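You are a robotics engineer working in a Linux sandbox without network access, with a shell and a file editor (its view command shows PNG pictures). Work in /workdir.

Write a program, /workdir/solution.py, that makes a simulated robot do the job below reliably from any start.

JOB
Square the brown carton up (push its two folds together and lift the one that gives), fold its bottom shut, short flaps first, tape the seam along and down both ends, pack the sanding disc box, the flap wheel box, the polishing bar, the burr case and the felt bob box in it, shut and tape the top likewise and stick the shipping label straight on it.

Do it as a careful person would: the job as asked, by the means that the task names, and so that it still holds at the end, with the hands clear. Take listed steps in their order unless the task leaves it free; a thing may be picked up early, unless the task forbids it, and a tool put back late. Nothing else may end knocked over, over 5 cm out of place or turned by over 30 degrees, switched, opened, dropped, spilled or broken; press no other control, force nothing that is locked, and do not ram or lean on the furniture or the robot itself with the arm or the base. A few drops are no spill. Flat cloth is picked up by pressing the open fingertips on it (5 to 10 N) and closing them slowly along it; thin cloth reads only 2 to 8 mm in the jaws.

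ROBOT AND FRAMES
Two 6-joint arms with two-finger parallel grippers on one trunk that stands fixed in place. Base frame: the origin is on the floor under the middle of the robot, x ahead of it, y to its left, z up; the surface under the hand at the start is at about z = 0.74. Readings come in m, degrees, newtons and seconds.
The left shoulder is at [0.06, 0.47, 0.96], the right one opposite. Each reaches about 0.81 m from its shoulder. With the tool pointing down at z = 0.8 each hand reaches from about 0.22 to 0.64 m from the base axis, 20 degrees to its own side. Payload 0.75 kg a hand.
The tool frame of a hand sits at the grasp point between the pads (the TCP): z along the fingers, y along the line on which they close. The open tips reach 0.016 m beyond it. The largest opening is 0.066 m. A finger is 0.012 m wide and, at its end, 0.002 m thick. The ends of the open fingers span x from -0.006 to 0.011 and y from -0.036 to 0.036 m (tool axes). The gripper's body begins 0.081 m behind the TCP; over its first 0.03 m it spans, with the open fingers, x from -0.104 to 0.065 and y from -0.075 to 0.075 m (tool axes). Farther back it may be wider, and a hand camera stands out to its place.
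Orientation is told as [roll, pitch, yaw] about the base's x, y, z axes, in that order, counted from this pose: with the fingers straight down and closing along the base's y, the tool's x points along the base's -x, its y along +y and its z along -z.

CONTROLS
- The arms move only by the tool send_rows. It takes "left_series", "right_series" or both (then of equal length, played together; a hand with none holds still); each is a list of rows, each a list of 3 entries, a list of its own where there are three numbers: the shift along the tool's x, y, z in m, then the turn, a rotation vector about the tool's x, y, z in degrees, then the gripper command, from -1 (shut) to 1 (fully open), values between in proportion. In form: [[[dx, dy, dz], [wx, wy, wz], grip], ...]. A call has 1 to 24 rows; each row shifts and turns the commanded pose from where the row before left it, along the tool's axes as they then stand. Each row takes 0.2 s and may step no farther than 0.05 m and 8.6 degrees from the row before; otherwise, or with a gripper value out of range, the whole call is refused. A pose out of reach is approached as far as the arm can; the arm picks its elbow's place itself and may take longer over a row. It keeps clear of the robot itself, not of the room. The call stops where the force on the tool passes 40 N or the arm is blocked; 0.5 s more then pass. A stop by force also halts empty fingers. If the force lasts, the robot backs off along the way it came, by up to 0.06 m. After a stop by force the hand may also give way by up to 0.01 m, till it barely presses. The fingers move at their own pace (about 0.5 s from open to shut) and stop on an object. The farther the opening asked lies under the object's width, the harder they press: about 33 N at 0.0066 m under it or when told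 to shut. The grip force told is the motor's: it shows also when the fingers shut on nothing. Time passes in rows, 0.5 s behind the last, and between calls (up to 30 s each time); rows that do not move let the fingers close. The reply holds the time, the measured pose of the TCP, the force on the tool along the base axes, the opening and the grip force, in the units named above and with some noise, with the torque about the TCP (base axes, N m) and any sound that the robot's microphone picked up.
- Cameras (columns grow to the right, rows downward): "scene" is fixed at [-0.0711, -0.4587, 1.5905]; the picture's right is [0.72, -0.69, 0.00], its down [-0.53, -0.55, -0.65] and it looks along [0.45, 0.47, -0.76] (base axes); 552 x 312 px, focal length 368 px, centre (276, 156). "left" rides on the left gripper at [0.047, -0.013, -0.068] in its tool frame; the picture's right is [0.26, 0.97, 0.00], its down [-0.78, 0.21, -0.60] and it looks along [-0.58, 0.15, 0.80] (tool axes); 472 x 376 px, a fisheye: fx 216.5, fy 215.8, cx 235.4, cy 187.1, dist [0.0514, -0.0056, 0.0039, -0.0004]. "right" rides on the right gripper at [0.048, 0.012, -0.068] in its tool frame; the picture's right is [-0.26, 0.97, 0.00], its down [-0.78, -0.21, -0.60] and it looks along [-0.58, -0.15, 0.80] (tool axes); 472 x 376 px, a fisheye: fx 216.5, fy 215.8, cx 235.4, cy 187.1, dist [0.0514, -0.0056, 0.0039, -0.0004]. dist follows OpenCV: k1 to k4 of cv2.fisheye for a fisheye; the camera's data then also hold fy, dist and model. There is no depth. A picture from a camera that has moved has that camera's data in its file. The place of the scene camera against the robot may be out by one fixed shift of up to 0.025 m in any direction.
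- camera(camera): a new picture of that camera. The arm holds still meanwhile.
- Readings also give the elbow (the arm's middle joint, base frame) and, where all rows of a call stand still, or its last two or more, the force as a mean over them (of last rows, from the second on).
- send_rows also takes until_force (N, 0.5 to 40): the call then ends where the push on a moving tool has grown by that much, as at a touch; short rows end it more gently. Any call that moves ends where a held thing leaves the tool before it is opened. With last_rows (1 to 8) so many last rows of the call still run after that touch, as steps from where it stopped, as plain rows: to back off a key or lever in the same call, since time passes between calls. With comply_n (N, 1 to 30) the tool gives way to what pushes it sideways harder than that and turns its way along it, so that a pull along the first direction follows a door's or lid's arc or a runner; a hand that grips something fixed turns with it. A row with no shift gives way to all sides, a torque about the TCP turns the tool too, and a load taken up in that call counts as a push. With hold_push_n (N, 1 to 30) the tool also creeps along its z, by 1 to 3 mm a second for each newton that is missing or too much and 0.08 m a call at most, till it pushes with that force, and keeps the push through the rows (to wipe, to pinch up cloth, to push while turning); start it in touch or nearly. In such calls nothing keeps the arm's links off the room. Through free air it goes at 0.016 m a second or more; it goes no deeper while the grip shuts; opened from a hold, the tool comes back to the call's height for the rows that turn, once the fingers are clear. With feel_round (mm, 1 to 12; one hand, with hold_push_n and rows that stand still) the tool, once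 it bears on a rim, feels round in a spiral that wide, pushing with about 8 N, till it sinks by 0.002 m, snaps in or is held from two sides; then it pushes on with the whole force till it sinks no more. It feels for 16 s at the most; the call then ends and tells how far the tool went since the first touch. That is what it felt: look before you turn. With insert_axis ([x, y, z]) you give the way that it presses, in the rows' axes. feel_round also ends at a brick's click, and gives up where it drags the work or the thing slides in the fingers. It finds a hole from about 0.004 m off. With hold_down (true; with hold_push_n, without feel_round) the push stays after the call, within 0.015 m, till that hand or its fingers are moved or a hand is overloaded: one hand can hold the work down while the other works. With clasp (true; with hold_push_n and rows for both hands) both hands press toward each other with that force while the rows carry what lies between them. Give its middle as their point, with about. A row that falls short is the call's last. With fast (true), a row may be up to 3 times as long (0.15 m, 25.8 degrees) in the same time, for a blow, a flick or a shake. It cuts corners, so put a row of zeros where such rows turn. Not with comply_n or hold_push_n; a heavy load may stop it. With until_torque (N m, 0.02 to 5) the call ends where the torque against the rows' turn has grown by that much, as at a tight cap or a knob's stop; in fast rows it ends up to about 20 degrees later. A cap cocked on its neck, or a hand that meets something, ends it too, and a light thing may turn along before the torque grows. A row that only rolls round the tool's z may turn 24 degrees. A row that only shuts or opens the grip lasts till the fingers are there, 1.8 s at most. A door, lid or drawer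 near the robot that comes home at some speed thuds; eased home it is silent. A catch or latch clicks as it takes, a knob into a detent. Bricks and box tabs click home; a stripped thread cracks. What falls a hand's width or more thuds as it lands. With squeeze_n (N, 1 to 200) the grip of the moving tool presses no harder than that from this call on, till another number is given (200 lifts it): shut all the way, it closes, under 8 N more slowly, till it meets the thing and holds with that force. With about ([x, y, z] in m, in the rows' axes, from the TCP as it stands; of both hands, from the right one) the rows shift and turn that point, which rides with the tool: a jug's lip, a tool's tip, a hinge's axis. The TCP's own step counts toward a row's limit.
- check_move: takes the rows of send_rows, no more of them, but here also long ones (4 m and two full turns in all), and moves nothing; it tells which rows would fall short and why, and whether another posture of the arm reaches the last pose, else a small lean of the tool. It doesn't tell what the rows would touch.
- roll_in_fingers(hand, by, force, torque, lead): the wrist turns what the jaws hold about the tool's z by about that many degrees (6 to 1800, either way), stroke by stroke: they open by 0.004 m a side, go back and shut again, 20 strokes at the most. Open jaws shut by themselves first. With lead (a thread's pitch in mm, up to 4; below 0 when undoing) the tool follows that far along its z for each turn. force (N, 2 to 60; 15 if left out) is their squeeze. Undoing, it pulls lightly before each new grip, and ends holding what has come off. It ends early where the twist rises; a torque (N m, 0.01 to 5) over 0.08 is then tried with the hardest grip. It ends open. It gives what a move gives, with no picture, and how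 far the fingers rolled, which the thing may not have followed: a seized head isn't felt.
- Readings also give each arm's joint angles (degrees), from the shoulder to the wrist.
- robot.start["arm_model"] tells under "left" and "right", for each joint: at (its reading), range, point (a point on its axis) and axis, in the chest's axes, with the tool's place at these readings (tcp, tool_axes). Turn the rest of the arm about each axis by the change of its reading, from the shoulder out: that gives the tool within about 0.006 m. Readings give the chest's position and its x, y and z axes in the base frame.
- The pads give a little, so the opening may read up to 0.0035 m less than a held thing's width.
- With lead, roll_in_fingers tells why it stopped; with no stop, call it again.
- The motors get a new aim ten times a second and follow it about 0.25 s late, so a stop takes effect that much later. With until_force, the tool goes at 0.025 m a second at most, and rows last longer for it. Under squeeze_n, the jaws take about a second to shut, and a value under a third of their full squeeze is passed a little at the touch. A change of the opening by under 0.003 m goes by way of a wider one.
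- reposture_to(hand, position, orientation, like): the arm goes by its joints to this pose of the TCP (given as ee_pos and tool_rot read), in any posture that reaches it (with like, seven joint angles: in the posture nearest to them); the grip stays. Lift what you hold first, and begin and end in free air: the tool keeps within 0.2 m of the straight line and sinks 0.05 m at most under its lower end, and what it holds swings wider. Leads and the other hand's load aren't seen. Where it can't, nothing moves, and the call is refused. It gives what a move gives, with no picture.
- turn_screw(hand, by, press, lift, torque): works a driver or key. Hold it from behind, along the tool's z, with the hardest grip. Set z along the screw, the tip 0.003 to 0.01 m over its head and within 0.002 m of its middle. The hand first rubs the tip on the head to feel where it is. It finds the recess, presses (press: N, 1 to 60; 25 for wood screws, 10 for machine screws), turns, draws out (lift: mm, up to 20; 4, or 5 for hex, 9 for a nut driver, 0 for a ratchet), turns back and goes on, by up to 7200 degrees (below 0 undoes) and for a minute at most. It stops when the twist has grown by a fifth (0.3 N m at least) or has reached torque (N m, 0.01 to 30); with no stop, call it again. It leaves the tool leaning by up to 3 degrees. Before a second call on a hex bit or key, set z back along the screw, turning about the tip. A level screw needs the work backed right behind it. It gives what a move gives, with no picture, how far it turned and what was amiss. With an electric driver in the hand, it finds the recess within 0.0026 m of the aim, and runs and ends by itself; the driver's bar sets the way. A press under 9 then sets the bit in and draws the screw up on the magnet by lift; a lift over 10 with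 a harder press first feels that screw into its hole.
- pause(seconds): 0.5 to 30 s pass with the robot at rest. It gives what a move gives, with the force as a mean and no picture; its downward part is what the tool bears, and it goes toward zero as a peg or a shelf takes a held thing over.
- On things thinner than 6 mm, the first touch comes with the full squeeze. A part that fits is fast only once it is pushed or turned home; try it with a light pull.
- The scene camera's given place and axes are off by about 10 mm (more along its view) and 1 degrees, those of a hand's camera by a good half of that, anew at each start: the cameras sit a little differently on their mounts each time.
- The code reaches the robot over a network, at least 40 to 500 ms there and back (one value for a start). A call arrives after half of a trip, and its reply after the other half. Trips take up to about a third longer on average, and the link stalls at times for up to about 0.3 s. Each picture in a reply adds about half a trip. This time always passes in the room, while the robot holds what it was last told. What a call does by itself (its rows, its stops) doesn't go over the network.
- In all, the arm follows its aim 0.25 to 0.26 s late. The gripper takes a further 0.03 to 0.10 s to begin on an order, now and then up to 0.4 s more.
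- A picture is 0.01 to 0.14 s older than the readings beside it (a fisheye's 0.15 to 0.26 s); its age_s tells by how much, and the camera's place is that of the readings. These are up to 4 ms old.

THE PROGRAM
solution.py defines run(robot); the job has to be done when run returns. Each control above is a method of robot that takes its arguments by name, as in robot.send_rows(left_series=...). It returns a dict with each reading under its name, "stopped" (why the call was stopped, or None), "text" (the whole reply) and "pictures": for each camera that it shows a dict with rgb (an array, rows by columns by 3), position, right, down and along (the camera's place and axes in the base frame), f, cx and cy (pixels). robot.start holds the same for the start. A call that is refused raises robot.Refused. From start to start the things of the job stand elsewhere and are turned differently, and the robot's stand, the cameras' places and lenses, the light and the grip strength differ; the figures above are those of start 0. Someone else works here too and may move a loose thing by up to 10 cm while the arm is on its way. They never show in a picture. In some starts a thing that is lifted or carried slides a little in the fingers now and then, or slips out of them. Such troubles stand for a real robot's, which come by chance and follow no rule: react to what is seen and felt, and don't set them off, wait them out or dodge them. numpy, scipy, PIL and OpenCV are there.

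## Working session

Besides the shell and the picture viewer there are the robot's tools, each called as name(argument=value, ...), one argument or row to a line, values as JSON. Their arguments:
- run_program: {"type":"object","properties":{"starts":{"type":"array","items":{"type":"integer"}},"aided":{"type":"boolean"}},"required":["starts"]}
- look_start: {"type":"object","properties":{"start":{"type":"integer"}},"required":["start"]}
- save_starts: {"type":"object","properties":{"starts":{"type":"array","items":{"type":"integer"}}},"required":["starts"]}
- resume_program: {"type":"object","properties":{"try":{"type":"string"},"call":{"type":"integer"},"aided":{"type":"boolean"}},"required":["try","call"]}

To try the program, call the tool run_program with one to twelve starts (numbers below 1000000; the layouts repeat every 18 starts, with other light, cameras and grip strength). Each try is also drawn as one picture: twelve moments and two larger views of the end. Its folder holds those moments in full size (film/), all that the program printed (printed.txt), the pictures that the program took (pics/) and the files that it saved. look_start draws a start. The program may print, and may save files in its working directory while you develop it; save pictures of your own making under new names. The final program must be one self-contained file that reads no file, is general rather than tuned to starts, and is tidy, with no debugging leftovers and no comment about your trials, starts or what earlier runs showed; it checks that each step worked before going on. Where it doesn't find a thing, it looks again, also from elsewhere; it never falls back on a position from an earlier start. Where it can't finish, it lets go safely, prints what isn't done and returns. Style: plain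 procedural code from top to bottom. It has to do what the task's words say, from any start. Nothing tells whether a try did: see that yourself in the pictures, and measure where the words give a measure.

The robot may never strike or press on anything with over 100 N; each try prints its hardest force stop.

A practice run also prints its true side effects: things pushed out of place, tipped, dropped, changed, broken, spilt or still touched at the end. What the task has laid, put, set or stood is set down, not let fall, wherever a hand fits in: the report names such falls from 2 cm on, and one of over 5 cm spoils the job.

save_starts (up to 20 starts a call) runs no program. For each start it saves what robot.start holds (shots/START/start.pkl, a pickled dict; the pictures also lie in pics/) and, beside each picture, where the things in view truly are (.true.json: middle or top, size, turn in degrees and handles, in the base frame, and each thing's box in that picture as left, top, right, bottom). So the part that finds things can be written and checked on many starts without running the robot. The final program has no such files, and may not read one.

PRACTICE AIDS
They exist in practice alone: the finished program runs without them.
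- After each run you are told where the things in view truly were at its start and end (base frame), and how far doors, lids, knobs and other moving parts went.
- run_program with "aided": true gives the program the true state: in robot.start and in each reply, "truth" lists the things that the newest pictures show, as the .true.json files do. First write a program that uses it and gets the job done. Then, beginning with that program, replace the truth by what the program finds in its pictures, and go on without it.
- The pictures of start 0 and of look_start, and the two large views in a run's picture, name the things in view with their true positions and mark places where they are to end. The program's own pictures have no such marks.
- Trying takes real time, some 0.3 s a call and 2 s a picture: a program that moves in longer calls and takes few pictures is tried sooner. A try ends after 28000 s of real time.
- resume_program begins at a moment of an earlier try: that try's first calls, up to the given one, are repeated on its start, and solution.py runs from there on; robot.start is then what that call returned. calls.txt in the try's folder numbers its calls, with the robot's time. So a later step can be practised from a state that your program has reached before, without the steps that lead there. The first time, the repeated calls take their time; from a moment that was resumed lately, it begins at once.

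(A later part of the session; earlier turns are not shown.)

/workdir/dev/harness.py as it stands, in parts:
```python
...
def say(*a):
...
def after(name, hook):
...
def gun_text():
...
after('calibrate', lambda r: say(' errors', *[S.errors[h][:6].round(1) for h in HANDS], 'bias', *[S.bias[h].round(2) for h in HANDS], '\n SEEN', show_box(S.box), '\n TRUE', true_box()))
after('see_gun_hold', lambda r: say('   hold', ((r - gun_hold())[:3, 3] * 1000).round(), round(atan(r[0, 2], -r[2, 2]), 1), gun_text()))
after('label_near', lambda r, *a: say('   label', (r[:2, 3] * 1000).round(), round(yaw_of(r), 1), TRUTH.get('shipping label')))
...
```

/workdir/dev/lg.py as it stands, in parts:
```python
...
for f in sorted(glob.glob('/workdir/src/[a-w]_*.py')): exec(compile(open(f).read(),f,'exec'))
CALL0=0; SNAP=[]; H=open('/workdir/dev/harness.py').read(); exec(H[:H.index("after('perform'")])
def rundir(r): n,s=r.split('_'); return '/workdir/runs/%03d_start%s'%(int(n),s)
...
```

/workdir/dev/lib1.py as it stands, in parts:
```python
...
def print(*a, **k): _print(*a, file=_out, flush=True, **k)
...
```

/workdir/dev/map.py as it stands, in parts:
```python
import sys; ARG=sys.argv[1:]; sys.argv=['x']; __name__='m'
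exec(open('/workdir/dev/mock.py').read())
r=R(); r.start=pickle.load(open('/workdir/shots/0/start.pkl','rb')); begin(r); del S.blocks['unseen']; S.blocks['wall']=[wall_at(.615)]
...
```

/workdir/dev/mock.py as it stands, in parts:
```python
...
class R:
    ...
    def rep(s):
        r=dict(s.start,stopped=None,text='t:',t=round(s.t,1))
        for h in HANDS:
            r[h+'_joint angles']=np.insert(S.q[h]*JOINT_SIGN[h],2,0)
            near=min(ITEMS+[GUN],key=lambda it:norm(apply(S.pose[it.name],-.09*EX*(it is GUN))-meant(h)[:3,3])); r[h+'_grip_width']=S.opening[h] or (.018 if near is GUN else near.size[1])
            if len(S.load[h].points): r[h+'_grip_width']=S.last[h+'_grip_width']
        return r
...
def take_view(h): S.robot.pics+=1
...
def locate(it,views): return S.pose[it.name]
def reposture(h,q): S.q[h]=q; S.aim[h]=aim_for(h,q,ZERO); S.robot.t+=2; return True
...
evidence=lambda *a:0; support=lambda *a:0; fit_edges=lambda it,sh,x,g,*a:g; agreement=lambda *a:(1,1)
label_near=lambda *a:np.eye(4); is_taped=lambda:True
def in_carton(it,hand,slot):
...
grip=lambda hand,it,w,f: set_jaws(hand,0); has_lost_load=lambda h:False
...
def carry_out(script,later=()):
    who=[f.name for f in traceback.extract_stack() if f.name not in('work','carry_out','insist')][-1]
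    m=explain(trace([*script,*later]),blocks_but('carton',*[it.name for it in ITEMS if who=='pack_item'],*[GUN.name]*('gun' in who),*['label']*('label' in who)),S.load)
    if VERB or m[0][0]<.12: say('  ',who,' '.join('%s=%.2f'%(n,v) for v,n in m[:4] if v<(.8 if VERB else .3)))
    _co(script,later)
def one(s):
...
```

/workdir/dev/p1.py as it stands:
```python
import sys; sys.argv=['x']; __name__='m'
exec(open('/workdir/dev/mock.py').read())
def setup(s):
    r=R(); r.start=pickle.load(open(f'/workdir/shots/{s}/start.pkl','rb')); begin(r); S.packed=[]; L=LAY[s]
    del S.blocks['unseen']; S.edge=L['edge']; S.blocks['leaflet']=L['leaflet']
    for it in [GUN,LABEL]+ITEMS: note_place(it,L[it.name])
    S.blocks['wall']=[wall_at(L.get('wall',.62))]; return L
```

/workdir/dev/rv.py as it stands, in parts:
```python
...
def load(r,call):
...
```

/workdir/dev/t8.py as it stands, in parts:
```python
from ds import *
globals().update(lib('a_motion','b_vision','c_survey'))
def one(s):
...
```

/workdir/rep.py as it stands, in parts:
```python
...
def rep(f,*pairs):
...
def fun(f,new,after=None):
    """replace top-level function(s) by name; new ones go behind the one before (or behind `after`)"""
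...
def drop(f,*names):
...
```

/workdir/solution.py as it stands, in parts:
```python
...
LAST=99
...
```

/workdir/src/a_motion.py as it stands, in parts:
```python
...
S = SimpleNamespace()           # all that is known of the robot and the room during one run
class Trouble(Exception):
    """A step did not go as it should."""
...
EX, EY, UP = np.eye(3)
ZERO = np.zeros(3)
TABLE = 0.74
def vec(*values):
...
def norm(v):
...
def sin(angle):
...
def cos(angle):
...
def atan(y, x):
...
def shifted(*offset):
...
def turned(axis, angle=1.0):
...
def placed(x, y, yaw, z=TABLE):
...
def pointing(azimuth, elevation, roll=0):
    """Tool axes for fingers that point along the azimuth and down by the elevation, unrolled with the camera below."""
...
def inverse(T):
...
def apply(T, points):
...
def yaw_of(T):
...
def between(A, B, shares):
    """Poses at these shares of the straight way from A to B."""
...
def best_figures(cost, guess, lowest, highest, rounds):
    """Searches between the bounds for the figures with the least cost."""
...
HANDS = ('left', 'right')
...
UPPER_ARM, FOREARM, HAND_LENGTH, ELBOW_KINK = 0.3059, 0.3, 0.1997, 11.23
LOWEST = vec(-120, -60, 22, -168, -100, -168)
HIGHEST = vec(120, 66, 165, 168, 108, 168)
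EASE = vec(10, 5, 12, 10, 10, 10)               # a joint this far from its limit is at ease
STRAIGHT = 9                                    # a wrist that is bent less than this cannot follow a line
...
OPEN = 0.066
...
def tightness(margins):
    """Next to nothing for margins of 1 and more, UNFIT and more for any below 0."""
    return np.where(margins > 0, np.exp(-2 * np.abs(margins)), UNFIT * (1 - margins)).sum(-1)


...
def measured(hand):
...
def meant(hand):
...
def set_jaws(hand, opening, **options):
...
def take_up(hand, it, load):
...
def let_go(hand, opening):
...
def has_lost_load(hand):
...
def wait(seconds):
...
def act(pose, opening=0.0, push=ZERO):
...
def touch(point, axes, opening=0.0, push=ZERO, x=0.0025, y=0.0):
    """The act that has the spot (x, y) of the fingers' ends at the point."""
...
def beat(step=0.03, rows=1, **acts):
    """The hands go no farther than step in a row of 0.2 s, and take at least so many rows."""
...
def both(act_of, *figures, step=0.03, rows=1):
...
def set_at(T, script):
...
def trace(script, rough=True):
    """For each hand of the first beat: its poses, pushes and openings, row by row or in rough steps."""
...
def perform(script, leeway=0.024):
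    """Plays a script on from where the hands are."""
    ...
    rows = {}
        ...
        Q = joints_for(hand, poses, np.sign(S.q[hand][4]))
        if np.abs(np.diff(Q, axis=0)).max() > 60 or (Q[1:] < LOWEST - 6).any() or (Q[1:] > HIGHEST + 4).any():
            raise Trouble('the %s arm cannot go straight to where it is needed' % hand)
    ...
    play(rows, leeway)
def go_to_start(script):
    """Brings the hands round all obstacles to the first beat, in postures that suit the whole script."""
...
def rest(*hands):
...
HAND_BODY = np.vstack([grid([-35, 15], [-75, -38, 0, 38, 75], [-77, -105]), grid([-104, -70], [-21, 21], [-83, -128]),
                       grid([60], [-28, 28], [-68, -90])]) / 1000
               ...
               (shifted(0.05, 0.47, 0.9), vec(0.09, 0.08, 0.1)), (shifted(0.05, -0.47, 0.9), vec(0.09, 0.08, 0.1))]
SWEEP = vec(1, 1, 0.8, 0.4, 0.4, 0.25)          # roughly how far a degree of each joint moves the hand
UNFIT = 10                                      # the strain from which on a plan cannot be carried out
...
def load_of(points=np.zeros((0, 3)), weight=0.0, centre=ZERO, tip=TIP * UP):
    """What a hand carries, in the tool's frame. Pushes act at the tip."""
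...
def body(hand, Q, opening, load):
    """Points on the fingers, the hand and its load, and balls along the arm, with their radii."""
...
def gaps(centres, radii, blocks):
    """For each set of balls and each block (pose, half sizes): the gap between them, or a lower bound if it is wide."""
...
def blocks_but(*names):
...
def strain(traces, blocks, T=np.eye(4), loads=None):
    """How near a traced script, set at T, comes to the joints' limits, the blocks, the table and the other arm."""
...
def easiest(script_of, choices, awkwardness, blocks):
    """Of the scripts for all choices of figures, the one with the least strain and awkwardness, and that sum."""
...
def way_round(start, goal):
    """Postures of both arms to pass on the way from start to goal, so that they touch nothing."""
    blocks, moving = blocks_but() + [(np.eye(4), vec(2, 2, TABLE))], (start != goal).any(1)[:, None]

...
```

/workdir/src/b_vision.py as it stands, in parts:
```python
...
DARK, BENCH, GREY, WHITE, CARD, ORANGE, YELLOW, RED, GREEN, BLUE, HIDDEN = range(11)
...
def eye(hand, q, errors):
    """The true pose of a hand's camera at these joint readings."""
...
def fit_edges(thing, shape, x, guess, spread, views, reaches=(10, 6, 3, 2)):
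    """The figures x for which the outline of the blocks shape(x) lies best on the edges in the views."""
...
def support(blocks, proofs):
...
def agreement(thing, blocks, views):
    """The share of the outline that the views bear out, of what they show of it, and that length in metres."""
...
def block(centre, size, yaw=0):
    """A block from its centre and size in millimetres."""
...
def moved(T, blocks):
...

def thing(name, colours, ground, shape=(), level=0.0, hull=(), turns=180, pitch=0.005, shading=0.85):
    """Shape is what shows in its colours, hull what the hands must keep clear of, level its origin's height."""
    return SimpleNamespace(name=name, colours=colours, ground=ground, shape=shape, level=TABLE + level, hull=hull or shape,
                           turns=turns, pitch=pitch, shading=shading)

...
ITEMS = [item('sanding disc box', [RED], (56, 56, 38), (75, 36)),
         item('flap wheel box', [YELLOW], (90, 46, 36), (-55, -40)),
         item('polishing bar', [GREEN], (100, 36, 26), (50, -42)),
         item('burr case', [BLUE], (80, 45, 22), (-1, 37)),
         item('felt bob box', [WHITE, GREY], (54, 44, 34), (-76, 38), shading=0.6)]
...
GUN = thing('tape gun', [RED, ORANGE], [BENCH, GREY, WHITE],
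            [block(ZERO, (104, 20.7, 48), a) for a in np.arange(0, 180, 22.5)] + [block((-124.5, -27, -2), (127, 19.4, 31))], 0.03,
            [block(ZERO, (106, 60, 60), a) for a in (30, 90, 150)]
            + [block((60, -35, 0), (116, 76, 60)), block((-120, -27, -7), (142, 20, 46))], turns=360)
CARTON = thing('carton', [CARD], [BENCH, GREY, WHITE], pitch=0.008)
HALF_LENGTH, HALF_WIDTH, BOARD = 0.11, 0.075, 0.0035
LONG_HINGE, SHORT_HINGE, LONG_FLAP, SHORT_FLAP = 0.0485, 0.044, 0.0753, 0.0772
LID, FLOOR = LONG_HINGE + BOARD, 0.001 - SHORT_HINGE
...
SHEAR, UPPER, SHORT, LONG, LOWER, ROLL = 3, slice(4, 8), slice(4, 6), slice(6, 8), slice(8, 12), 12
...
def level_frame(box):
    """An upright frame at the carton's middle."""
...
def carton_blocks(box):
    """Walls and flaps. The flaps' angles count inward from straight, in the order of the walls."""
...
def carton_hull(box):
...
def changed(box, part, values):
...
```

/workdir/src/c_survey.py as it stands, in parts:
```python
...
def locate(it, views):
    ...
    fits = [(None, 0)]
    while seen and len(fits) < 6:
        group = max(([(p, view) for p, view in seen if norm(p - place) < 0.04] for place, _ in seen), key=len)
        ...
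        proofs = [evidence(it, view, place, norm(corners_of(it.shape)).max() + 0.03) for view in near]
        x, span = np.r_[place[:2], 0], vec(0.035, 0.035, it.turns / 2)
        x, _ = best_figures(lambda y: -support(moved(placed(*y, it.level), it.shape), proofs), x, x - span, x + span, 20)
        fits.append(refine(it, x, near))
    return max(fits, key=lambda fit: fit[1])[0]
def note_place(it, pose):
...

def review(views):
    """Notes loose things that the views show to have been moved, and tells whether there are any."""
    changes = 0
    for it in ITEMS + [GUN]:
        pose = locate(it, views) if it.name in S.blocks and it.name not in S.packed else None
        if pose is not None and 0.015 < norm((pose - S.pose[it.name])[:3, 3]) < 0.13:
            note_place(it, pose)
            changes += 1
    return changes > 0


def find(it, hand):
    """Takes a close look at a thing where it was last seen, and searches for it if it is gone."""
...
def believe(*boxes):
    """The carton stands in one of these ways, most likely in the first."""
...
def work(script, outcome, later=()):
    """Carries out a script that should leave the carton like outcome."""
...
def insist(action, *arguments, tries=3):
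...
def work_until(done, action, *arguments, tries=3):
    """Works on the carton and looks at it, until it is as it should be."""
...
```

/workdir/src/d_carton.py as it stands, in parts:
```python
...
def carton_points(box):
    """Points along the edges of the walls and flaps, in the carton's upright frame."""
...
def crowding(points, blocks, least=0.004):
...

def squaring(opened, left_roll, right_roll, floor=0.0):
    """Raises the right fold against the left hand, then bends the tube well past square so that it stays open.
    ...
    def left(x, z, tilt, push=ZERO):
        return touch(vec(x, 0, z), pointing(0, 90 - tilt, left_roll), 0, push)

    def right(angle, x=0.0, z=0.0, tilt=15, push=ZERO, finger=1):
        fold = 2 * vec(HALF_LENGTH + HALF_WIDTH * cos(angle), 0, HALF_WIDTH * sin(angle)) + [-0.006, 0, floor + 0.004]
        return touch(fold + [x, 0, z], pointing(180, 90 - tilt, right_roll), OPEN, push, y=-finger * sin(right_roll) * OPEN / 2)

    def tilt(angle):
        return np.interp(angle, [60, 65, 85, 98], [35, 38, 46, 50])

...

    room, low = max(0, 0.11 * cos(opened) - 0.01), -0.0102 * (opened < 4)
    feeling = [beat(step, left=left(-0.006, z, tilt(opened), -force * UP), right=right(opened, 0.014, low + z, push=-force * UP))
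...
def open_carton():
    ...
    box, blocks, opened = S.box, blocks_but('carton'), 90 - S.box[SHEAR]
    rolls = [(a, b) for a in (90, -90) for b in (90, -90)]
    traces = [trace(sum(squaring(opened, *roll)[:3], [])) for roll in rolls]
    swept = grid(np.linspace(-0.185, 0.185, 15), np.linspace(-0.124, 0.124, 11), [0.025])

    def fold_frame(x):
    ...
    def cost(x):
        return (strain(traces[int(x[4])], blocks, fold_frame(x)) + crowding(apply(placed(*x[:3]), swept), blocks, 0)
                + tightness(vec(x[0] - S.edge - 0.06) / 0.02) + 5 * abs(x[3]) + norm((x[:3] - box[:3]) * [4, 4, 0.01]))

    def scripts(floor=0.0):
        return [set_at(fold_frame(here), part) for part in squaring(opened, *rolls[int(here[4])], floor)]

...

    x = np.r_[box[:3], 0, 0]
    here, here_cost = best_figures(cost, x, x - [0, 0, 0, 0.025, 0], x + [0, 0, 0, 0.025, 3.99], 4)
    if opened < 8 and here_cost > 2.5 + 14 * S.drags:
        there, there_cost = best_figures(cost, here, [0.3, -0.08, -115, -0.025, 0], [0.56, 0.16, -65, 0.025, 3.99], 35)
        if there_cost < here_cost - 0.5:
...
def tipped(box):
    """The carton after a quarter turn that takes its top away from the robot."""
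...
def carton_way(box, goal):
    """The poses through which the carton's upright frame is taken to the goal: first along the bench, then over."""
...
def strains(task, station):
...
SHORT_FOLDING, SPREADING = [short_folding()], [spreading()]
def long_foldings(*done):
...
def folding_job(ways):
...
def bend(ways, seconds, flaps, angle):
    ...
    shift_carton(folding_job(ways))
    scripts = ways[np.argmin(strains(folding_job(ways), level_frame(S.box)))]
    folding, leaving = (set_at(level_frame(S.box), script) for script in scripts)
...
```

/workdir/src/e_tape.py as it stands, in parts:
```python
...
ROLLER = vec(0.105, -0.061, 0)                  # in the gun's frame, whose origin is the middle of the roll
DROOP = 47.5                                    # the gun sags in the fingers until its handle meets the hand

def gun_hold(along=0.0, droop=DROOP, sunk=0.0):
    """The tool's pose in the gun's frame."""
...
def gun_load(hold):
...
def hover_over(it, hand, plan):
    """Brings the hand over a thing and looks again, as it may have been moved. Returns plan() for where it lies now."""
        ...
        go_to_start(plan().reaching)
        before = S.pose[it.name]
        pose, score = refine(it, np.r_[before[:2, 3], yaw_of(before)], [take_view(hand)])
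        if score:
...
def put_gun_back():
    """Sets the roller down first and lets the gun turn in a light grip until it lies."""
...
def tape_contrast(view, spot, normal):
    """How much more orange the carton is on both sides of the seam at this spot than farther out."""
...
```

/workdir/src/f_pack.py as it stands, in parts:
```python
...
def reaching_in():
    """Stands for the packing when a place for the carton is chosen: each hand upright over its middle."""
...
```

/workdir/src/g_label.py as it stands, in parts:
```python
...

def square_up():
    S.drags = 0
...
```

```bash
cd /workdir && cp -r src src_053 && python - <<'E'
from rep import *
rep('a_motion','LOWEST = vec(-120, -60, 22,','LOWEST = vec(-120, -60, 28,','EASE = vec(10, 5, 12,','EASE = vec(10, 5, 15,',
 "(Q[1:] < LOWEST - 6).any()","(Q[1:] < LOWEST - 8).any()")
fun('d_carton','''
def clasping(way, lift, force, opening, style):
    """Both hands press on the end walls and take the carton along its way.

    The carton can swing between the fingertips, so they press on it above the middle of the side that is to be up.
    """
    up = way[-1][2, :3]

    def hand(side, T, rise, gap, push):
        cone, lean = style[2:4] if side > 0 else style[:2]
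        axes = turned(EX, atan(-up[1], up[2]) / 2 - lean) @ pointing(90 + 90 * side, cone)
        pose = touch(side * (HALF_LENGTH + BOARD + gap) * EX + style[4] * up, axes, x=-0.0035).pose
        return act(shifted(0, 0, rise) @ T @ pose, opening, -side * push * T[:3, 0])

    return [both(hand, way[0], 0.07, 0.028, 0), both(hand, way[0], 0, 0.014, 0, step=0.018), both(hand, way[0], 0, 0, 0, step=0.004),
            both(hand, way[0], 0, -0.002, force, rows=3), *(both(hand, T, lift, -0.002, force, step=0.01, rows=2) for T in way),
            both(hand, way[-1], -0.001, -0.002, force, step=0.003), both(hand, way[-1], 0, 0.008, 0, step=0.003),
            both(hand, way[-1], 0.07, 0.028, 0, step=0.018)]


def job(*scripts, **loads):
    """A piece of work on the carton: for a place of the carton, it gives the strain of each of the ways to do it."""
    ways = [trace(script) for script in scripts]
    return lambda station: [strain(traces, blocks_but('carton'), station, loads) for traces in ways]


def move_carton(goal, jobs):
    """Brings the carton, shaped like goal, to the place that suits the next jobs best."""
    box, blocks, points, walls = S.box, blocks_but('carton'), carton_points(S.box), carton_blocks(S.box)
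    if box[ROLL] == goal[ROLL]:
        manner, heights = (0.002, 7, 0.05) if S.packed else (0.008, 5, 0.05), (0.004, 0.028)
    else:
        manner, heights = (0.012, 5, 0.012), (0.035, 0.055) if goal[ROLL] else (0.025, 0.029)

    def cost(x):
        way = carton_way(box, changed(goal, slice(3), x[:3]))
        script = clasping(way, *manner, x[3:])
        hands = np.vstack([apply(a.pose, HAND_BODY) for a in script[2].acts.values()])
        return (strain(trace(script), blocks) + crowding(hands, walls, 0)
                + crowding(np.vstack([apply(T, points) for T in way[1:]]), blocks) + tightness(vec(x[0] - S.edge - 0.055) / 0.03)
                + sum(min(task(placed(*x[:3], way[-1][2, 3]))) for task in jobs))

    x = [*box[:3], 42, 0, 42, 0, 0]
    for good in (3, 5, UNFIT, UNFIT):
        x, least = best_figures(cost, x, [0.31, -0.1, -110, 30, -40, 30, -40, heights[0]],
                                [0.52, 0.14, -12, 65, 30, 65, 30, heights[1]], 35)
        if least < good:
            break
    if least > 3 * UNFIT:
        raise Trouble('there is no place for the carton at which the work can go on')
    goal = changed(goal, [0, 1, 2, SHEAR], [*x[:3], 0])
    work(clasping(carton_way(box, goal), *manner, x[3:]), goal)


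def shift_carton(*jobs):
    def worst():
        return max(min(task(level_frame(S.box))) for task in jobs)

    if worst() > 3:
        work_until(lambda: worst() < 2 * UNFIT, lambda: move_carton(S.box, jobs))
''')
drop('d_carton','strains')
rep('d_carton',"np.argmin(strains(folding_job(ways), level_frame(S.box)))","np.argmin(folding_job(ways)(level_frame(S.box)))")
fun('e_tape','''
def taping(hold, force=8):
    """The roller runs up the +x end, along the seam and down the other end, while the left hand keeps the flaps down.

    On top the gun stays upright, as it would twist in the fingers if it pressed aslant. Pushed along its length, it
    tends to buckle away from the hand, so it is cocked a little the other way.
    """
    def gun(x, z, lead, along=0.0, down=0.0):
        cocked = np.interp(lead, [-8, 0, 10, 50], [0, 1.5, 1.5, 4])
        pose = shifted(x, 0.002 * cocked - 0.001, z) @ turned(EX, 90) @ turned(UP, lead - 90) @ turned(EY, cocked)
        return act(pose @ shifted(-ROLLER) @ hold, 0, vec(along, 0, -down))

    def astride(x, z, down=0):
        return touch(vec(x, 0, LID + z), pointing(-25, 65), OPEN, -down * UP, x=0.0085)

    def aside(x, y, z, down=0):
        return touch(vec(x, y, LID + z), pointing(-90, 35), 0.04, -down * UP, x=0.0085)

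    end, top = HALF_LENGTH + BOARD + 0.012, LID + 0.012
    over = [beat(left=astride(-0.07, 0.08), right=gun(end + 0.03, 0.035, -2)),
            beat(0.01, left=astride(-0.07, 0.06), right=gun(end + 0.015, 0.012, -6)),
            beat(0.006, left=astride(-0.07, 0, 8)), beat(0.005, left=astride(-0.07, 0, 12), right=gun(end, 0.01, -6, -2)),
            beat(rows=4, right=gun(end, 0.012, -8, -7.5)), beat(0.005, right=gun(end, 0.046, -8, -7.5)),
            beat(0.005, right=gun(0.088, top + 0.01, -2)), beat(rows=5, right=gun(0.088, top - 0.002, 0, down=7)),
            beat(0.005, right=gun(0.04, top - 0.002, 4, down=7)),
            beat(0.005, left=astride(-0.07, 0.02)), beat(left=astride(-0.11, 0.03)), beat(left=aside(-0.08, 0.07, 0.04)),
            beat(0.02, left=aside(-0.03, 0.058, 0.02)), beat(0.005, left=aside(-0.03, 0.058, -0.002, 12)),
            beat(0.005, right=gun(-0.102, top - 0.002, 10, down=7)), beat(rows=5, right=gun(-0.114, top + 0.002, 20)),
            beat(0.012, right=gun(-end - 0.006, top - 0.004, 50))]
    down_end = [beat(0.008, right=gun(-end - 0.005, 0.036, 62)), beat(rows=6, right=gun(-end, 0.034, 62, force)),
                beat(0.004, right=gun(-end, 0.002, 62, force)), beat(rows=5, right=gun(-end - 0.005, 0.002, 60))]
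    leaving = [beat(0.01, right=gun(-end - 0.025, 0.02, 40)), beat(0.02, right=gun(-end - 0.05, 0.11, 10)),
               beat(0.006, left=aside(-0.03, 0.058, 0.015)), beat(left=aside(-0.03, 0.11, 0.06))]
    return over, down_end, leaving


def gun_lifting(place, lean):
    """Comes down on the handle. The gun first rises on its roller, and so turns in the fingers until it has sagged all the way."""
    def over(step, angle, z, opening=0.0):
        pose = place @ shifted(0.192 * (1 - cos(angle)), 0, 0.192 * sin(angle) + z) @ gun_hold(0, lean)
        return beat(step, right=act(pose, opening))

    return [over(0.02, 0, 0.11, OPEN), over(0.015, 0, 0.045, 0.05), over(0.01, 0, 0, 0.05),
            *(over(0.009, angle, 0) for angle in np.linspace(0, DROOP - lean, 5)),
            *(over(0.012, DROOP - lean, z) for z in (0.015, 0.055))]


def gun_plan(place):
    _, script = easiest(partial(gun_lifting, place), [LEANS], [0.005], blocks_but(GUN.name))
    return SimpleNamespace(reaching=script[:3], lifting=script[3:])


def gun_job():
    """The carton has to leave room for the hand that fetches the gun."""
    ways = [trace(gun_lifting(S.pose[GUN.name], lean)[1:-2]) for lean in LEANS]
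    hull = moved(inverse(level_frame(S.box)), [carton_hull(S.box)])
    return lambda station: [strain(traces, blocks_but('carton', GUN.name) + moved(station, hull)) for traces in ways]
''')
rep('e_tape',"DROOP = 47.5 ","LEANS = (0, 13, 26, 38)                         # of the hand that takes it\nDROOP = 47.5 ")
E
grep -n "^def " src/e_tape.py
```

```text
10:def gun_hold(along=0.0, droop=DROOP, sunk=0.0):
16:def gun_load(hold):
22:def taping(hold, force=8):
57:def gun_lifting(place, lean):
68:def hover_over(it, hand, plan):
81:def gun_plan(place):
86:def gun_job():
93:def put_gun_back():
106:def take_gun():
120:def see_gun_hold():
138:def ready_gun():
145:def lay_tape():
156:def is_taped():
172:def tape_seam():
176:def tape_contrast(view, spot, normal):
```

```bash
cd /workdir && python - <<'E'
from rep import *
import re
s=open('src/e_tape.py').read(); h=re.search(r'^def hover_over\(.*?(?=\n\n\n)',s,re.S|re.M).group(0); drop('e_tape','hover_over')
fun('c_survey',h.replace('''        before = S.pose[it.name]
        pose, score = refine(it, np.r_[before[:2, 3], yaw_of(before)], [take_view(hand)])''','''        pose, score = refine(it, S.pose[it.name], [take_view(hand)])'''),after='find')
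fun('c_survey','''
def refine(it, pose, views):
    """The thing's pose near the given one, and a score that is 0 where the views do not bear it out."""
    def shape(y):
        return moved(pose @ placed(*y, 0), it.shape)

    x = fit_edges(it, shape, ZERO, ZERO, vec(0.006, 0.006, 5), views, (7, 4, 3, 2))
    share, length = agreement(it, shape(x), views)
    return pose @ placed(*x, 0), length * share ** 6 if share > 0.75 and length > 0.08 else 0


def back_off():
    """Takes the hands off whatever they touch."""
    wait(1.5)
    for hand in HANDS:
        if has_lost_load(hand):
            let_go(hand, 0)
        room = gaps(*body(hand, S.q[hand][None], S.opening[hand], S.load[hand]), blocks_but() + [BENCH_TOP]).min()
        for rise, back in ((0.07, 0.03), (0.03, 0.04), (0.02, 0)) if room < 0.025 else ():
            T = shifted(0, 0, rise) @ meant(hand) @ shifted(0, 0, -back)
            try:
                perform([beat(0.006, **{hand: act(between(meant(hand), T, [0.2])[0], S.opening[hand])}),
                         beat(0.015, **{hand: act(T, S.opening[hand])})])
                break
            except Trouble:
                continue
        reposture(hand, S.q[hand])
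''')
rep('c_survey','''        x, span = np.r_[place[:2], 0], vec(0.035, 0.035, it.turns / 2)
        x, _ = best_figures(lambda y: -support(moved(placed(*y, it.level), it.shape), proofs), x, x - span, x + span, 20)
        fits.append(refine(it, x, near))''','''        guess, span = np.r_[place[:2], 0], vec(0.035, 0.035, it.turns / 2)
        for side in it.sides:
            x, _ = best_figures(lambda y: -support(moved(placed(*y, it.level) @ side, it.shape), proofs),
                                guess, guess - span, guess + span, 20)
            fits.append(refine(it, placed(*x, it.level) @ side, near))''','while seen and len(fits) < 6:','while seen and len(fits) <= 5 * len(it.sides):')
rep('a_motion',"blocks_but() + [(np.eye(4), vec(2, 2, TABLE))]","blocks_but() + [BENCH_TOP]","SWEEP = vec(","BENCH_TOP = np.eye(4), vec(2, 2, TABLE)\nSWEEP = vec(")
rep('b_vision','''turns=180, pitch=0.005, shading=0.85):''','''turns=180, sides=(0,), pitch=0.005, shading=0.85):''',
 '''turns=turns, pitch=pitch, shading=shading)''','''turns=turns, sides=[turned(EX, roll) for roll in sides], pitch=pitch, shading=shading)''',
 '''block((-120, -27, -7), (142, 20, 46))], turns=360)''','''block((-120, -27, -7), (142, 20, 46))], turns=360, sides=(0, 180))
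HANDLE_AND_HUB = thing('handle and hub', [RED], [ORANGE],
                       [block(ZERO, (73, 14.5, 52), a) for a in np.arange(0, 180, 22.5)] + GUN.shape[-1:])''')
fun('e_tape','''
def gun_hanging(place, turn):
    """Comes down on the very end of the handle, and raises the gun on its roller until it hangs from the fingers."""
    def over(step, x, z, opening=0.0):
        return beat(step, right=act(place @ shifted(x, 0, z) @ gun_hold(-0.068, 240 * x) @ turned(UP, turn), opening))

    return [over(0.02, 0, 0.11, OPEN), over(0.015, 0, 0.045, 0.05), over(0.01, 0, 0, 0.05),
            *(over(0.01, x, z) for x, z in ((0, 0), (0, 0.17), (0.08, 0.24), (0.18, 0.275), (0.16, 0.3), (0.02, 0.31)))]


def gun_plan(place):
    cost, script = easiest(partial(gun_lifting, place), [LEANS], [0.005], blocks_but(GUN.name))
    if cost > 2.5 * UNFIT:
        raise Trouble('there is no room for the hand at the tape gun')
    return SimpleNamespace(reaching=script[:3], lifting=script[3:])


def handle_frame():
    """The pose of a gun that lies the right way up with its handle where it is now."""
    pose = S.pose[GUN.name]
    return pose if pose[2, 2] > 0 else pose @ shifted(0, -0.055, 0) @ turned(EX, 180)


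def right_gun():
    """Turns the gun over where it lies the wrong way up."""
    place = handle_frame()
    raising, laying = gun_hanging(place, 0), gun_hanging(place, 180)
    carry_out(raising[:3], raising[3:])
    grip('right', GUN, 0.02, 14)
    take_up('right', GUN, load_of(weight=3))
    perform(raising[3:])
    carry_out(laying[:2:-1])
    let_go('right', 0.05)
    note_place(GUN, place)
    perform(laying[1::-1])


def take_gun():
    if find(GUN, 'right')[2, 2] < 0:
        right_gun()
        find(GUN, 'right')
    plan = hover_over(GUN, 'right', lambda: gun_plan(S.pose[GUN.name]))
    carry_out(plan.reaching, plan.lifting)
    grip('right', GUN, 0.02, 16)
    if S.gun_home is None:
        S.gun_home = S.pose[GUN.name]
    take_up('right', GUN, load_of(weight=2))
    perform(plan.lifting[:4])
    S.load['right'] = gun_load(gun_hold())
    perform(plan.lifting[4:])
    set_jaws('right', 0, squeeze_n=200)


def see_gun_hold():
    """How the gun sits in the hand, as the hand's own camera sees it."""
    def lack(y):
        gun = measured('right') @ inverse(gun_hold(*y))
        return np.square((y - guess) / spread).sum() - sum(support(moved(gun, it.shape), [proof]) for it, proof in proofs)

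    view, guess, spread = take_view('right'), vec(0, DROOP, 0), vec(0.003, 1.5, 0.002)
    spot = apply(measured('right') @ inverse(gun_hold()), vec(-0.05, -0.01, 0))
    proofs = [(it, evidence(it, view, spot, 0.055, 8000)) for it in (GUN, HANDLE_AND_HUB)]
    x, _ = best_figures(lack, guess, guess - 10 * spread, guess + 10 * spread, 15)
    if (np.abs(x - guess) > [0.016, 12, 0.012]).any():
        raise Trouble('the tape gun does not sit in the hand as it should')
    return gun_hold(*x)


def stroke(*figures):
    return [set_at(level_frame(S.box), part) for part in taping(*figures)]


def ready_gun():
    if S.load['right'].weight:
        put_gun_back()
    take_gun()
    go_to_start(sum(stroke(gun_hold()), []))
    return see_gun_hold()


def lay_tape():
    shift_carton(gun_job(), job(sum(taping(gun_hold()), []), right=gun_load(gun_hold())))
    try:
        over, down_end, leaving = stroke(insist(ready_gun, tries=4))
        work(over, changed(S.box, UPPER, 90), down_end + leaving)
        for force in (8, 10, 12):
            _, down_end, leaving = stroke(see_gun_hold(), force)
            perform(down_end[:2])
            perform(down_end[2:])
            if 'rip' in str(S.last.get('heard')):
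                break
        perform(leaving)
    except Trouble:
        back_off()
    rest('left')
    if GUN.name not in S.blocks:
        insist(put_gun_back)
''',after='gun_lifting')
drop('e_tape','handle_frame'); rep('e_tape',"    place = handle_frame()\n","    place = S.pose[GUN.name] @ shifted(0, -0.055, 0) @ turned(EX, 180)\n")
fun('g_label','''
def is_top_up():
    """Standing, the carton has the same outline either way up, so the tape has to tell."""
    if S.box[ROLL]:
        return False
    top = TABLE + LID + LONG_HINGE + LONG_FLAP - level_frame(S.box)[2, 3]
    taped = np.median([max(tape_contrast(view, vec(x, 0, top), UP) for view in S.views) for x in np.linspace(-0.08, 0.08, 5)]) > 0.1
    if taped != (S.box[UPPER].mean() > 45):
        believe(tipped(tipped(S.box)))
    return not taped


def turn_over():
    jobs = [folding_job(SPREADING), folding_job(SHORT_FOLDING), folding_job(long_foldings()), *reaching_in()]
    work_until(is_top_up, lambda: move_carton(tipped(S.box), jobs if S.box[ROLL] else []), tries=6)
''',after='square_up')
# harness: true hold
rep('/workdir/dev/harness.py',"""after('see_gun_hold', lambda r: say('   hold', ((r - gun_hold())[:3, 3] * 1000).round(), round(atan(r[0, 2], -r[2, 2]), 1), gun_text()))""",
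"""after('see_gun_hold', lambda r: say('   hold', ((r - gun_hold())[:3, 3] * 1000).round(), round(atan(r[0, 2], -r[2, 2]) - DROOP, 1), 'est', (1000 * apply(inverse(level_frame(S.box)) @ measured('right') @ inverse(r), ROLLER)).round(), gun_text()))
after('is_top_up', lambda r: say(' TOPUP', r))""")
rep('/workdir/dev/mock.py',"label_near=lambda","is_top_up=lambda:not S.box[ROLL] and S.box[UPPER].mean()<45; see_gun_hold=lambda:gun_hold()\nlabel_near=lambda","text='t:',","text='t:',heard='rip',",
 "blocks_but('carton',*[it.name","blocks_but(*['carton']*('gun' not in who),*[it.name")
E
sed -i 's/^def square_up/def square_up/' src/g_label.py; grep -n "^def " src/g_label.py | tr '\n' ' '; time python dev/mock.py 9 5 15 13 6 7 -n 6 | cut -c1-170
```

```text
9:def pinch(style, x, z, opening=0.0): 15:def peeling(style): 22:def sticking(style, slip=np.eye(4)): 40:def label_near(T, views, sag): 54:def stick_label(): 75:def square_up(): 80:def is_top_up(): 91:def turn_over(): 111:def finish(): 115:def run(robot): == 5 [  0.328   0.055 -79.723] edge 0.18
   open_carton l.flap w@3/32=-0.40 r.q3(31)@27/32=0.24
  squaring the carton up [  0.331   0.03  -87.341] sim 77 cpu 4
  turning it bottom up [  0.36    0.054 -87.685] sim 116 cpu 12
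  taping the bottom [  0.349   0.007 -26.732] sim 357 cpu 13
  turning it top up [  0.355   0.002 -86.245] sim 436 cpu 45
 total sim 436 pics 22 cpu 75
== 9 [   0.406    0.095 -116.98 ] edge 0.22
   open_carton r.q3(28)@27/32=0.04
  squaring the carton up [  0.314   0.036 -90.052] sim 81 cpu 5
  turning it bottom up [  0.36    0.064 -86.248] sim 117 cpu 13
  taping the bottom [  0.348   0.007 -28.719] sim 360 cpu 13
  turning it top up [  0.345   0.005 -89.987] sim 443 cpu 50
 total sim 443 pics 22 cpu 80
== 15 [   0.344    0.094 -116.565] edge 0.16
   open_carton r.q3(29)@27/32=0.11
  squaring the carton up [  0.325   0.033 -89.218] sim 83 cpu 4
  turning it bottom up [  0.361   0.058 -87.563] sim 121 cpu 12
  taping the bottom [  0.348   0.005 -28.894] sim 368 cpu 14
  turning it top up [  0.354   0.003 -86.268] sim 449 cpu 57
 total sim 449 pics 22 cpu 87
== 13 [  0.345   0.075 -90.   ] edge 0.18
  squaring the carton up [  0.322   0.026 -89.999] sim 77 cpu 4
  turning it bottom up [  0.363   0.06  -86.163] sim 120 cpu 12
  taping the bottom [  0.354  -0.006 -28.654] sim 357 cpu 12
  turning it top up [  0.356   0.001 -85.56 ] sim 435 cpu 54
 total sim 435 pics 22 cpu 83
== 7 [  0.314  -0.    -88.132] edge 0.21
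  squaring the carton up [  0.356  -0.024 -82.948] sim 86 cpu 5
  turning it bottom up [  0.364   0.058 -86.283] sim 129 cpu 13
  taping the bottom [  0.375  -0.045 -32.619] sim 363 cpu 13
  turning it top up [  0.348   0.003 -90.005] sim 435 cpu 39
 total sim 435 pics 22 cpu 70
== 6 [   0.342    0.066 -100.886] edge 0.22
  squaring the carton up [  0.349  -0.017 -96.323] sim 81 cpu 3
  turning it bottom up [  0.394   0.091 -94.343] sim 119 cpu 11
  taping the bottom [  0.362  -0.015 -29.595] sim 341 cpu 14
  turning it top up [  0.35    0.002 -90.022] sim 410 cpu 52
 total sim 410 pics 22 cpu 82
real	4m3.893s
user	7m42.487s
sys	0m10.865s
```

```bash
cd /workdir && python - <<'E'
import pickle,numpy as np
L=pickle.load(open('/workdir/dev/layouts.pkl','rb'))
for s in (16,5):
  print(s,L[s]['flat'].round(2),' | '.join('%s %.2f %.2f %d'%(k[:6],*v[:2,3],np.degrees(np.arctan2(v[1,0],v[0,0]))) for k,v in L[s].items() if np.shape(v if k!='leaflet' else 0)==(4,4)))
E
time python dev/mock.py 16 5 -n 1 -v | cut -c1-170; grep -vE 'place|back_off|agreement' runs/053_start16/out.txt | cut -c1-170 | head -20; python mont.py view/a.png 1 2 shots/16/pics/000_scene.png shots/5/pics/000_scene.png
```

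```text
16 [ 4.000e-01  4.000e-02 -7.589e+01] tape g 0.42 -0.22 -5 | label 0.39 0.33 -4 | sandin 0.26 0.32 106 | flap w 0.26 0.44 68 | polish 0.36 0.49 -63 | burr c 0.24 -0.41 -150 | felt b 0.44 -0.40 -22
5 [ 3.300e-01  5.000e-02 -7.972e+01] tape g 0.46 -0.18 2 | label 0.48 0.36 -14 | sandin 0.22 0.33 -117 | flap w 0.33 0.39 84 | polish 0.24 0.57 -93 | burr c 0.42 -0.35 5 | felt b 0.22 -0.39 -86
== 5 [  0.328   0.055 -79.723] edge 0.18
   open_carton 
   open_carton l.flap w@3/32=-0.40 r.q3(31)@27/32=0.24
  squaring the carton up [  0.331   0.03  -87.341] sim 77 cpu 5
 total sim 77 pics 6 cpu 5
== 16 [  0.404   0.038 -75.888] edge 0.16
   open_carton 
   open_carton l.label@3/32=-0.62 r.q3(38)@27/32=0.73
  squaring the carton up [  0.342   0.01  -91.525] sim 82 cpu 5
 total sim 82 pics 6 cpu 5
0 t0 STEP 0 finding the things
88 t175  errors [ 1.4  0.6  0.1 -3.3  0.2  0.1] [ 0.1 -0.2 -0.2  0.9 -0.9  1.4] bias [-0.07  0.01  0.04 -0.03  0.17 -0.21] [-0.14  0.15 -0.06  0.22 -0.16 -0.22] 
 SEEN (405.6 38.2) yaw -75.5 wall 2 up[0 0 0 0] low[0 0 0 0] roll 90 
 TRUE (404.0 37.5 746) yaw -76.1 tilt 0 wall 2.0 b[0 0? 0 0] t[0? 0 0 0]
88 t175 STEP 1 squaring the carton up
92 t200    open_carton l err[-1  0  2] F[ 1 -1  3] w0.0 r err[1 1 1] F[1 1 2] w0.0 |  
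94 t207    open_carton l err[ 0  1 -2] F[-1  0 -3] w0.0 r err[-2  1 -1] F[ 1 -1 -2] w0.0 | (343.5 36.0 746) yaw -91.7 tilt 0 wall 2.0 b[0? 0 0 0] t[0? 0 0 0] 
97 t211  SEEN (345.3 36.0) yaw -91.2 wall 2 up[0 0 0 0] low[0 0 0 0] roll 90 cpu 6
97 t211  TRUE (343.5 36.0 746) yaw -91.7 tilt 0 wall 2.0 b[0? 0 0 0] t[0? 0 0 0]
103 t232  SEEN (345.5 36.1) yaw -91.2 wall 2 up[0 0 0 0] low[0 0 0 0] roll 90 cpu 3
103 t232  TRUE (343.5 36.0 746) yaw -91.7 tilt 0 wall 2.0 b[0? 0 0 0] t[0 0 0 0]
109 t249  SEEN (345.2 36.1) yaw -91.2 wall 2 up[0 0 0 0] low[0 0 0 0] roll 90 cpu 3
109 t249  TRUE (343.5 36.0 746) yaw -91.7 tilt 0 wall 2.0 b[0? 0 0 0] t[0 0 0 0]
114 t261 STOP stopped in row 6 (left hand): the force on the tool passed its limit at 47 N (the readings are from after the stop); the commanded pose is now the measured 
114 t263 TROUBLE an arm was stopped on its way ['open_carton', 'work', 'carry_out', 'perform', 'play']
122 t278  SEEN (345.7 35.6) yaw -91.0 wall 2 up[0 0 0 0] low[0 0 0 0] roll 90 cpu 6
122 t278  TRUE (343.5 36.0 746) yaw -91.7 tilt 0 wall 2.0 b[0 0 0 0] t[0? 0 0? 0?]
127 t294 STOP stopped in row 6 (left hand): the force on the tool passed its limit at 61 N (the readings are from after the stop); the commanded pose is now the measured 
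127 t296 TROUBLE an arm was stopped on its way ['open_carton', 'work', 'carry_out', 'perform', 'play']
135 t311  SEEN (345.3 35.7) yaw -90.9 wall 2 up[0 0 0 0] low[0 0 0 0] roll 90 cpu 4
real	0m5.677s
user	0m9.041s
sys	0m1.352s
```

View /workdir/view/a.png

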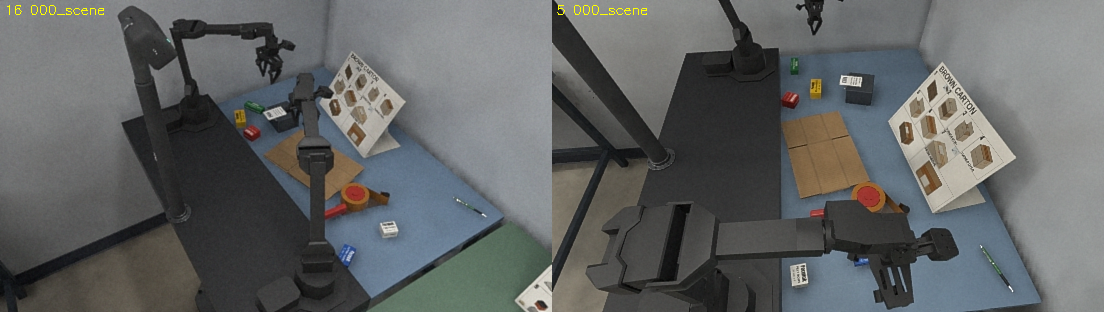

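```bash
cd /workdir && grep -E 'place' runs/053_start16/out.txt | cut -c1-120 | head -14 | tail -8; python - <<'E'
from rep import *
rep('d_carton','def squaring(opened, left_roll, right_roll, floor=0.0):','def squaring(opened, style, floor=0.0):',
'''        return touch(vec(x, 0, z), pointing(0, 90 - tilt, left_roll), 0, push)''','''        return touch(vec(x, 0, z), pointing(skew, 90 - tilt, left_roll), 0, push)''',
'''        return touch(fold + [x, 0, z], pointing(180, 90 - tilt, right_roll), OPEN, push, y=-finger * sin(right_roll) * OPEN / 2)''',
'''        axes = turned(EX, 15 * (finger < 0)) @ pointing(180, 90 - tilt, right_roll)
        return touch(fold + [x, 0, z], axes, OPEN, push, y=-finger * sin(right_roll) * OPEN / 2)''',
'[35, 38, 46, 50])','[first_tilt, 38, 46, 50])','np.interp(angle, [60, 65, 85, 98],','np.interp(angle, [60, 65, 85, 98],',
'''    room, low = max(''','''    first_tilt, skew, left_roll, right_roll = *style[:2], *np.copysign(90, style[2:])
    room, low = max(''',
'''    rolls = [(a, b) for a in (90, -90) for b in (90, -90)]
    traces = [trace(sum(squaring(opened, *roll)[:3], [])) for roll in rolls]
''','',
'''        return (strain(traces[int(x[4])], blocks, fold_frame(x)) + crowding(apply(placed(*x[:3]), swept), blocks, 0)
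                + tightness(vec(x[0] - S.edge - 0.06) / 0.02) + 5 * abs(x[3]) + norm((x[:3] - box[:3]) * [4, 4, 0.01]))''',
'''        return (strain(trace(sum(squaring(opened, x[4:])[:3], [])), blocks, fold_frame(x))
                + crowding(apply(placed(*x[:3]), swept), blocks, 0) + tightness(vec(x[0] - S.edge - 0.06) / 0.02)
                + norm((x - plain) * [4, 4, 0.01, 5, 0.01, 0.01, 0, 0]))''',
'squaring(opened, *rolls[int(here[4])], floor)','squaring(opened, here[4:], floor)',
'''    x = np.r_[box[:3], 0, 0]
    here, here_cost = best_figures(cost, x, x - [0, 0, 0, 0.025, 0], x + [0, 0, 0, 0.025, 3.99], 4)''',
'''    plain, lowest, highest = np.r_[box[:3], 0, 33, 0, 1, 1], [-0.025, 28, -15, -1, -1], [0.025, 35, 15, 1, 1]
    here, here_cost = best_figures(cost, plain, [*box[:3], *lowest], [*box[:3], *highest], 8)''',
'[0.3, -0.08, -115, -0.025, 0], [0.56, 0.16, -65, 0.025, 3.99], 35)','[0.3, -0.08, -115, *lowest], [0.56, 0.16, -65, *highest], 70)')
E
time python dev/mock.py $(seq 0 17) -n 1 -v | grep -vE 'open_carton $|total' | tr '\n' ' ' | sed 's/== /\n/g; s/ \+/ /g; s/squaring the carton up/->/g' | cut -c1-220
```

```text
88 t175    place burr case [ 0.244 -0.409  0.751] 31 err [3.9 1.1 0. ] 1.3 tilt 0
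88 t175    place felt bob box [ 0.443 -0.401  0.757] -22 err [3.9 1.6 0. ] 0.2 tilt 0
100 t224    place polishing bar [0.369 0.467 0.753] -59 err [  4.6 -19.8   0. ] 4.2 tilt 0
100 t224    place tape gun [ 0.42  -0.199  0.77 ] 8
103 t232    place tape gun [ 0.425 -0.222  0.77 ] -7
106 t242    place tape gun [ 0.421 -0.205  0.77 ] 6
109 t249    place tape gun [ 0.424 -0.222  0.77 ] -1
138 t321    place flap wheel box [0.266 0.426 0.758] 79 err [  4.4 -14.2   0. ] 10.6 tilt 0

1 [ 0.495 0.025 -90. ] edge 0.31 -> [ 0.4 -0.031 -104.216] sim 91 cpu 11 
0 [ 0.432 -0.004 -77.84 ] edge 0.31 -> [ 0.414 -0.04 -94.424] sim 76 cpu 17 
2 [ 0.495 0.025 -90. ] edge 0.31 -> [ 0.43 -0.016 -85.508] sim 88 cpu 14 
3 [ 0.338 -0.017 -73.034] edge 0.21 -> [ 0.359 0.003 -82.876] sim 86 cpu 10 
4 [ 0.356 -0.01 -88.761] edge 0.26 -> [ 0.357 -0.035 -88.761] sim 63 cpu 3 
6 [ 0.342 0.066 -100.886] edge 0.22 -> [ 0.35 0.008 -92.945] sim 76 cpu 10 
5 [ 0.328 0.055 -79.723] edge 0.18 open_carton l.flap w@20/32=0.36 -> [ 0.347 0.042 -85.522] sim 77 cpu 11 
8 [ 0.468 -0.01 -90.31 ] edge 0.31 -> [ 0.468 -0.035 -90.31 ] sim 62 cpu 2 
7 [ 0.314 -0. -88.132] edge 0.21 -> [ 0.332 0.002 -89.64 ] sim 85 cpu 12 
9 [ 0.406 0.095 -116.98 ] edge 0.22 open_carton r.q3(38)@27/32=0.72 -> [ 0.316 0.046 -89.999] sim 82 cpu 11 
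10 [ 0.345 0.025 -90. ] edge 0.17 open_carton l.sandin@20/32=0.36 -> [ 0.345 0. -90. ] sim 68 cpu 2 
11 [ 0.395 0.025 -90. ] edge 0.22 open_carton l.sandin@20/32=0.48 -> [ 0.395 0. -90. ] sim 75 cpu 2 
13 [ 0.345 0.075 -90. ] edge 0.18 open_carton r.q3(28)@27/32=0.01 -> [ 0.345 0.05 -90. ] sim 75 cpu 2 
14 [ 0.345 0.025 -90. ] edge 0.17 -> [ 0.345 0. -90. ] sim 75 cpu 2 
12 [ 0.443 0.134 -54.678] edge 0.22 -> [ 0.399 0.021 -78.004] sim 81 cpu 14 
15 [ 0.344 0.094 -116.565] edge 0.16 open_carton r.q3(37)@27/32=0.60 r.tape g@3/32=0.77 -> [ 0.323 0.047 -90.005] sim 80 cpu 13 
17 [ 0.366 -0.07 -119.476] edge 0.23 -> [ 0.373 -0.035 -106.48 ] sim 88 cpu 11 
16 [ 0.404 0.038 -75.888] edge 0.16 open_carton l.label@3/32=0.05 -> [ 0.347 0.017 -90.955] sim 79 cpu 16 
real	1m22.933s
user	2m34.134s
sys	0m8.466s
```

```bash
cd /workdir && python - <<'E'
from rep import *
rep('d_carton','[-0.025, 28, -15, -1, -1], [0.025, 35, 15, 1, 1]','[-0.03, 27, -30, -1, -1], [0.03, 35, 30, 1, 1]')
fun('c_survey','''
def review(views):
    """Notes loose things that the views show to have been moved, and tells whether there are any."""
    changes = 0
    for it in ITEMS + [GUN]:
        if it.name in S.blocks and it.name not in S.packed and not refine(it, S.pose[it.name], views)[1]:
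            pose = locate(it, views)
            if pose is not None and 0.025 < norm((pose - S.pose[it.name])[:3, 3]) < 0.13:
                note_place(it, pose)
                changes += 1
    return changes > 0
''')
E
cat > /tmp/q.py <<'E'
exec(open('/workdir/dev/p1.py').read())
_b=best_figures
def best_figures(*a):
    r=_b(*a); print(r[0],round(r[1],2)); return r
VERB=True; LAST=1; one(16)
E
python /tmp/q.py
```

```text
[  0.404   0.038 -75.888   0.013  30.971  20.634  -0.551   0.763] 46.91
[  0.397   0.041 -66.909   0.01   29.861   4.68    0.059   0.574] 3.46
[ 0.1  0.  80.   0.1  0.  80. ] 0.07
[  0.397   0.041 -66.909   0.01   29.407   5.407   0.165   0.56 ] 3.44
== 16 [  0.404   0.038 -75.888] edge 0.16
   open_carton 
   open_carton l.sandin@20/32=0.19 l.label@14/32=0.33 l.straight@1/32=0.35 r.q3(36)@27/32=0.59
  squaring the carton up [  0.407   0.018 -66.909] sim 86 cpu 13
 total sim 86 pics 6 cpu 13
```

```bash
cd /workdir && python - <<'E'
from rep import *
fun('a_motion','''
def good_figures(cost, guess, lowest, highest, standards):
    """Searches afresh, with a lower standard each time, until the cost meets it."""
    best = guess, np.inf
    for standard in standards:
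        best = min(best, best_figures(cost, guess, lowest, highest, 50), key=lambda found: found[1])
        if best[1] < standard:
            break
    return best
''',after='best_figures')
rep('d_carton','best_figures(cost, here, [0.3, -0.08, -115, *lowest], [0.56, 0.16, -65, *highest], 70)','good_figures(cost, here, [0.3, -0.08, -120, *lowest], [0.56, 0.16, -60, *highest], (1.5, 2, 2.5, 3))',
'''    x = [*box[:3], 42, 0, 42, 0, 0]
    for good in (3, 5, UNFIT, UNFIT):
        x, least = best_figures(cost, x, [0.31, -0.1, -110, 30, -40, 30, -40, heights[0]],
                                [0.52, 0.14, -12, 65, 30, 65, 30, heights[1]], 35)
        if least < good:
            break
''','''    x, least = good_figures(cost, [*box[:3], 42, 0, 42, 0, 0], [0.31, -0.1, -110, 30, -40, 30, -40, heights[0]],
                            [0.52, 0.14, -12, 65, 30, 65, 30, heights[1]], (3, 5, UNFIT, UNFIT))
''')
E
python /tmp/q.py; ./mk.py last=6
```

```text
[  0.404   0.038 -75.888   0.013  30.971  20.634  -0.551   0.763] 46.91
[  0.347   0.041 -90.53   -0.027  27.023   0.176  -0.661  -0.216] 1.5
[  0.346   0.042 -90.387  -0.024  27.021   0.817  -0.18   -0.735] 1.5
[ 0.129  0.    79.259  0.103 -0.001 79.606] 0.08
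[  0.347   0.041 -90.53   -0.024  28.573   1.608  -0.637  -0.909] 1.59
== 16 [  0.404   0.038 -75.888] edge 0.16
   open_carton 
   open_carton l.label@3/32=0.03
  squaring the carton up [  0.347   0.016 -90.53 ] sim 82 cpu 25
 total sim 82 pics 6 cpu 25
2044 lines
```

```bash
cd /workdir && python - <<'E'
from rep import *
rep('a_motion',"np.exp(-2 * np.abs(margins)), UNFIT","np.exp(-2 * np.abs(margins)) + 3 * np.exp(-8 * np.abs(margins)), UNFIT")
E
python /tmp/q.py | tail -4
./mk.py
```

```text
   open_carton 
   open_carton l.robot@17/32=0.03 l.sandin@19/32=0.07 l.label@2/32=0.14
  squaring the carton up [  0.337   0.016 -89.822] sim 88 cpu 31
 total sim 88 pics 6 cpu 31
2044 lines
```

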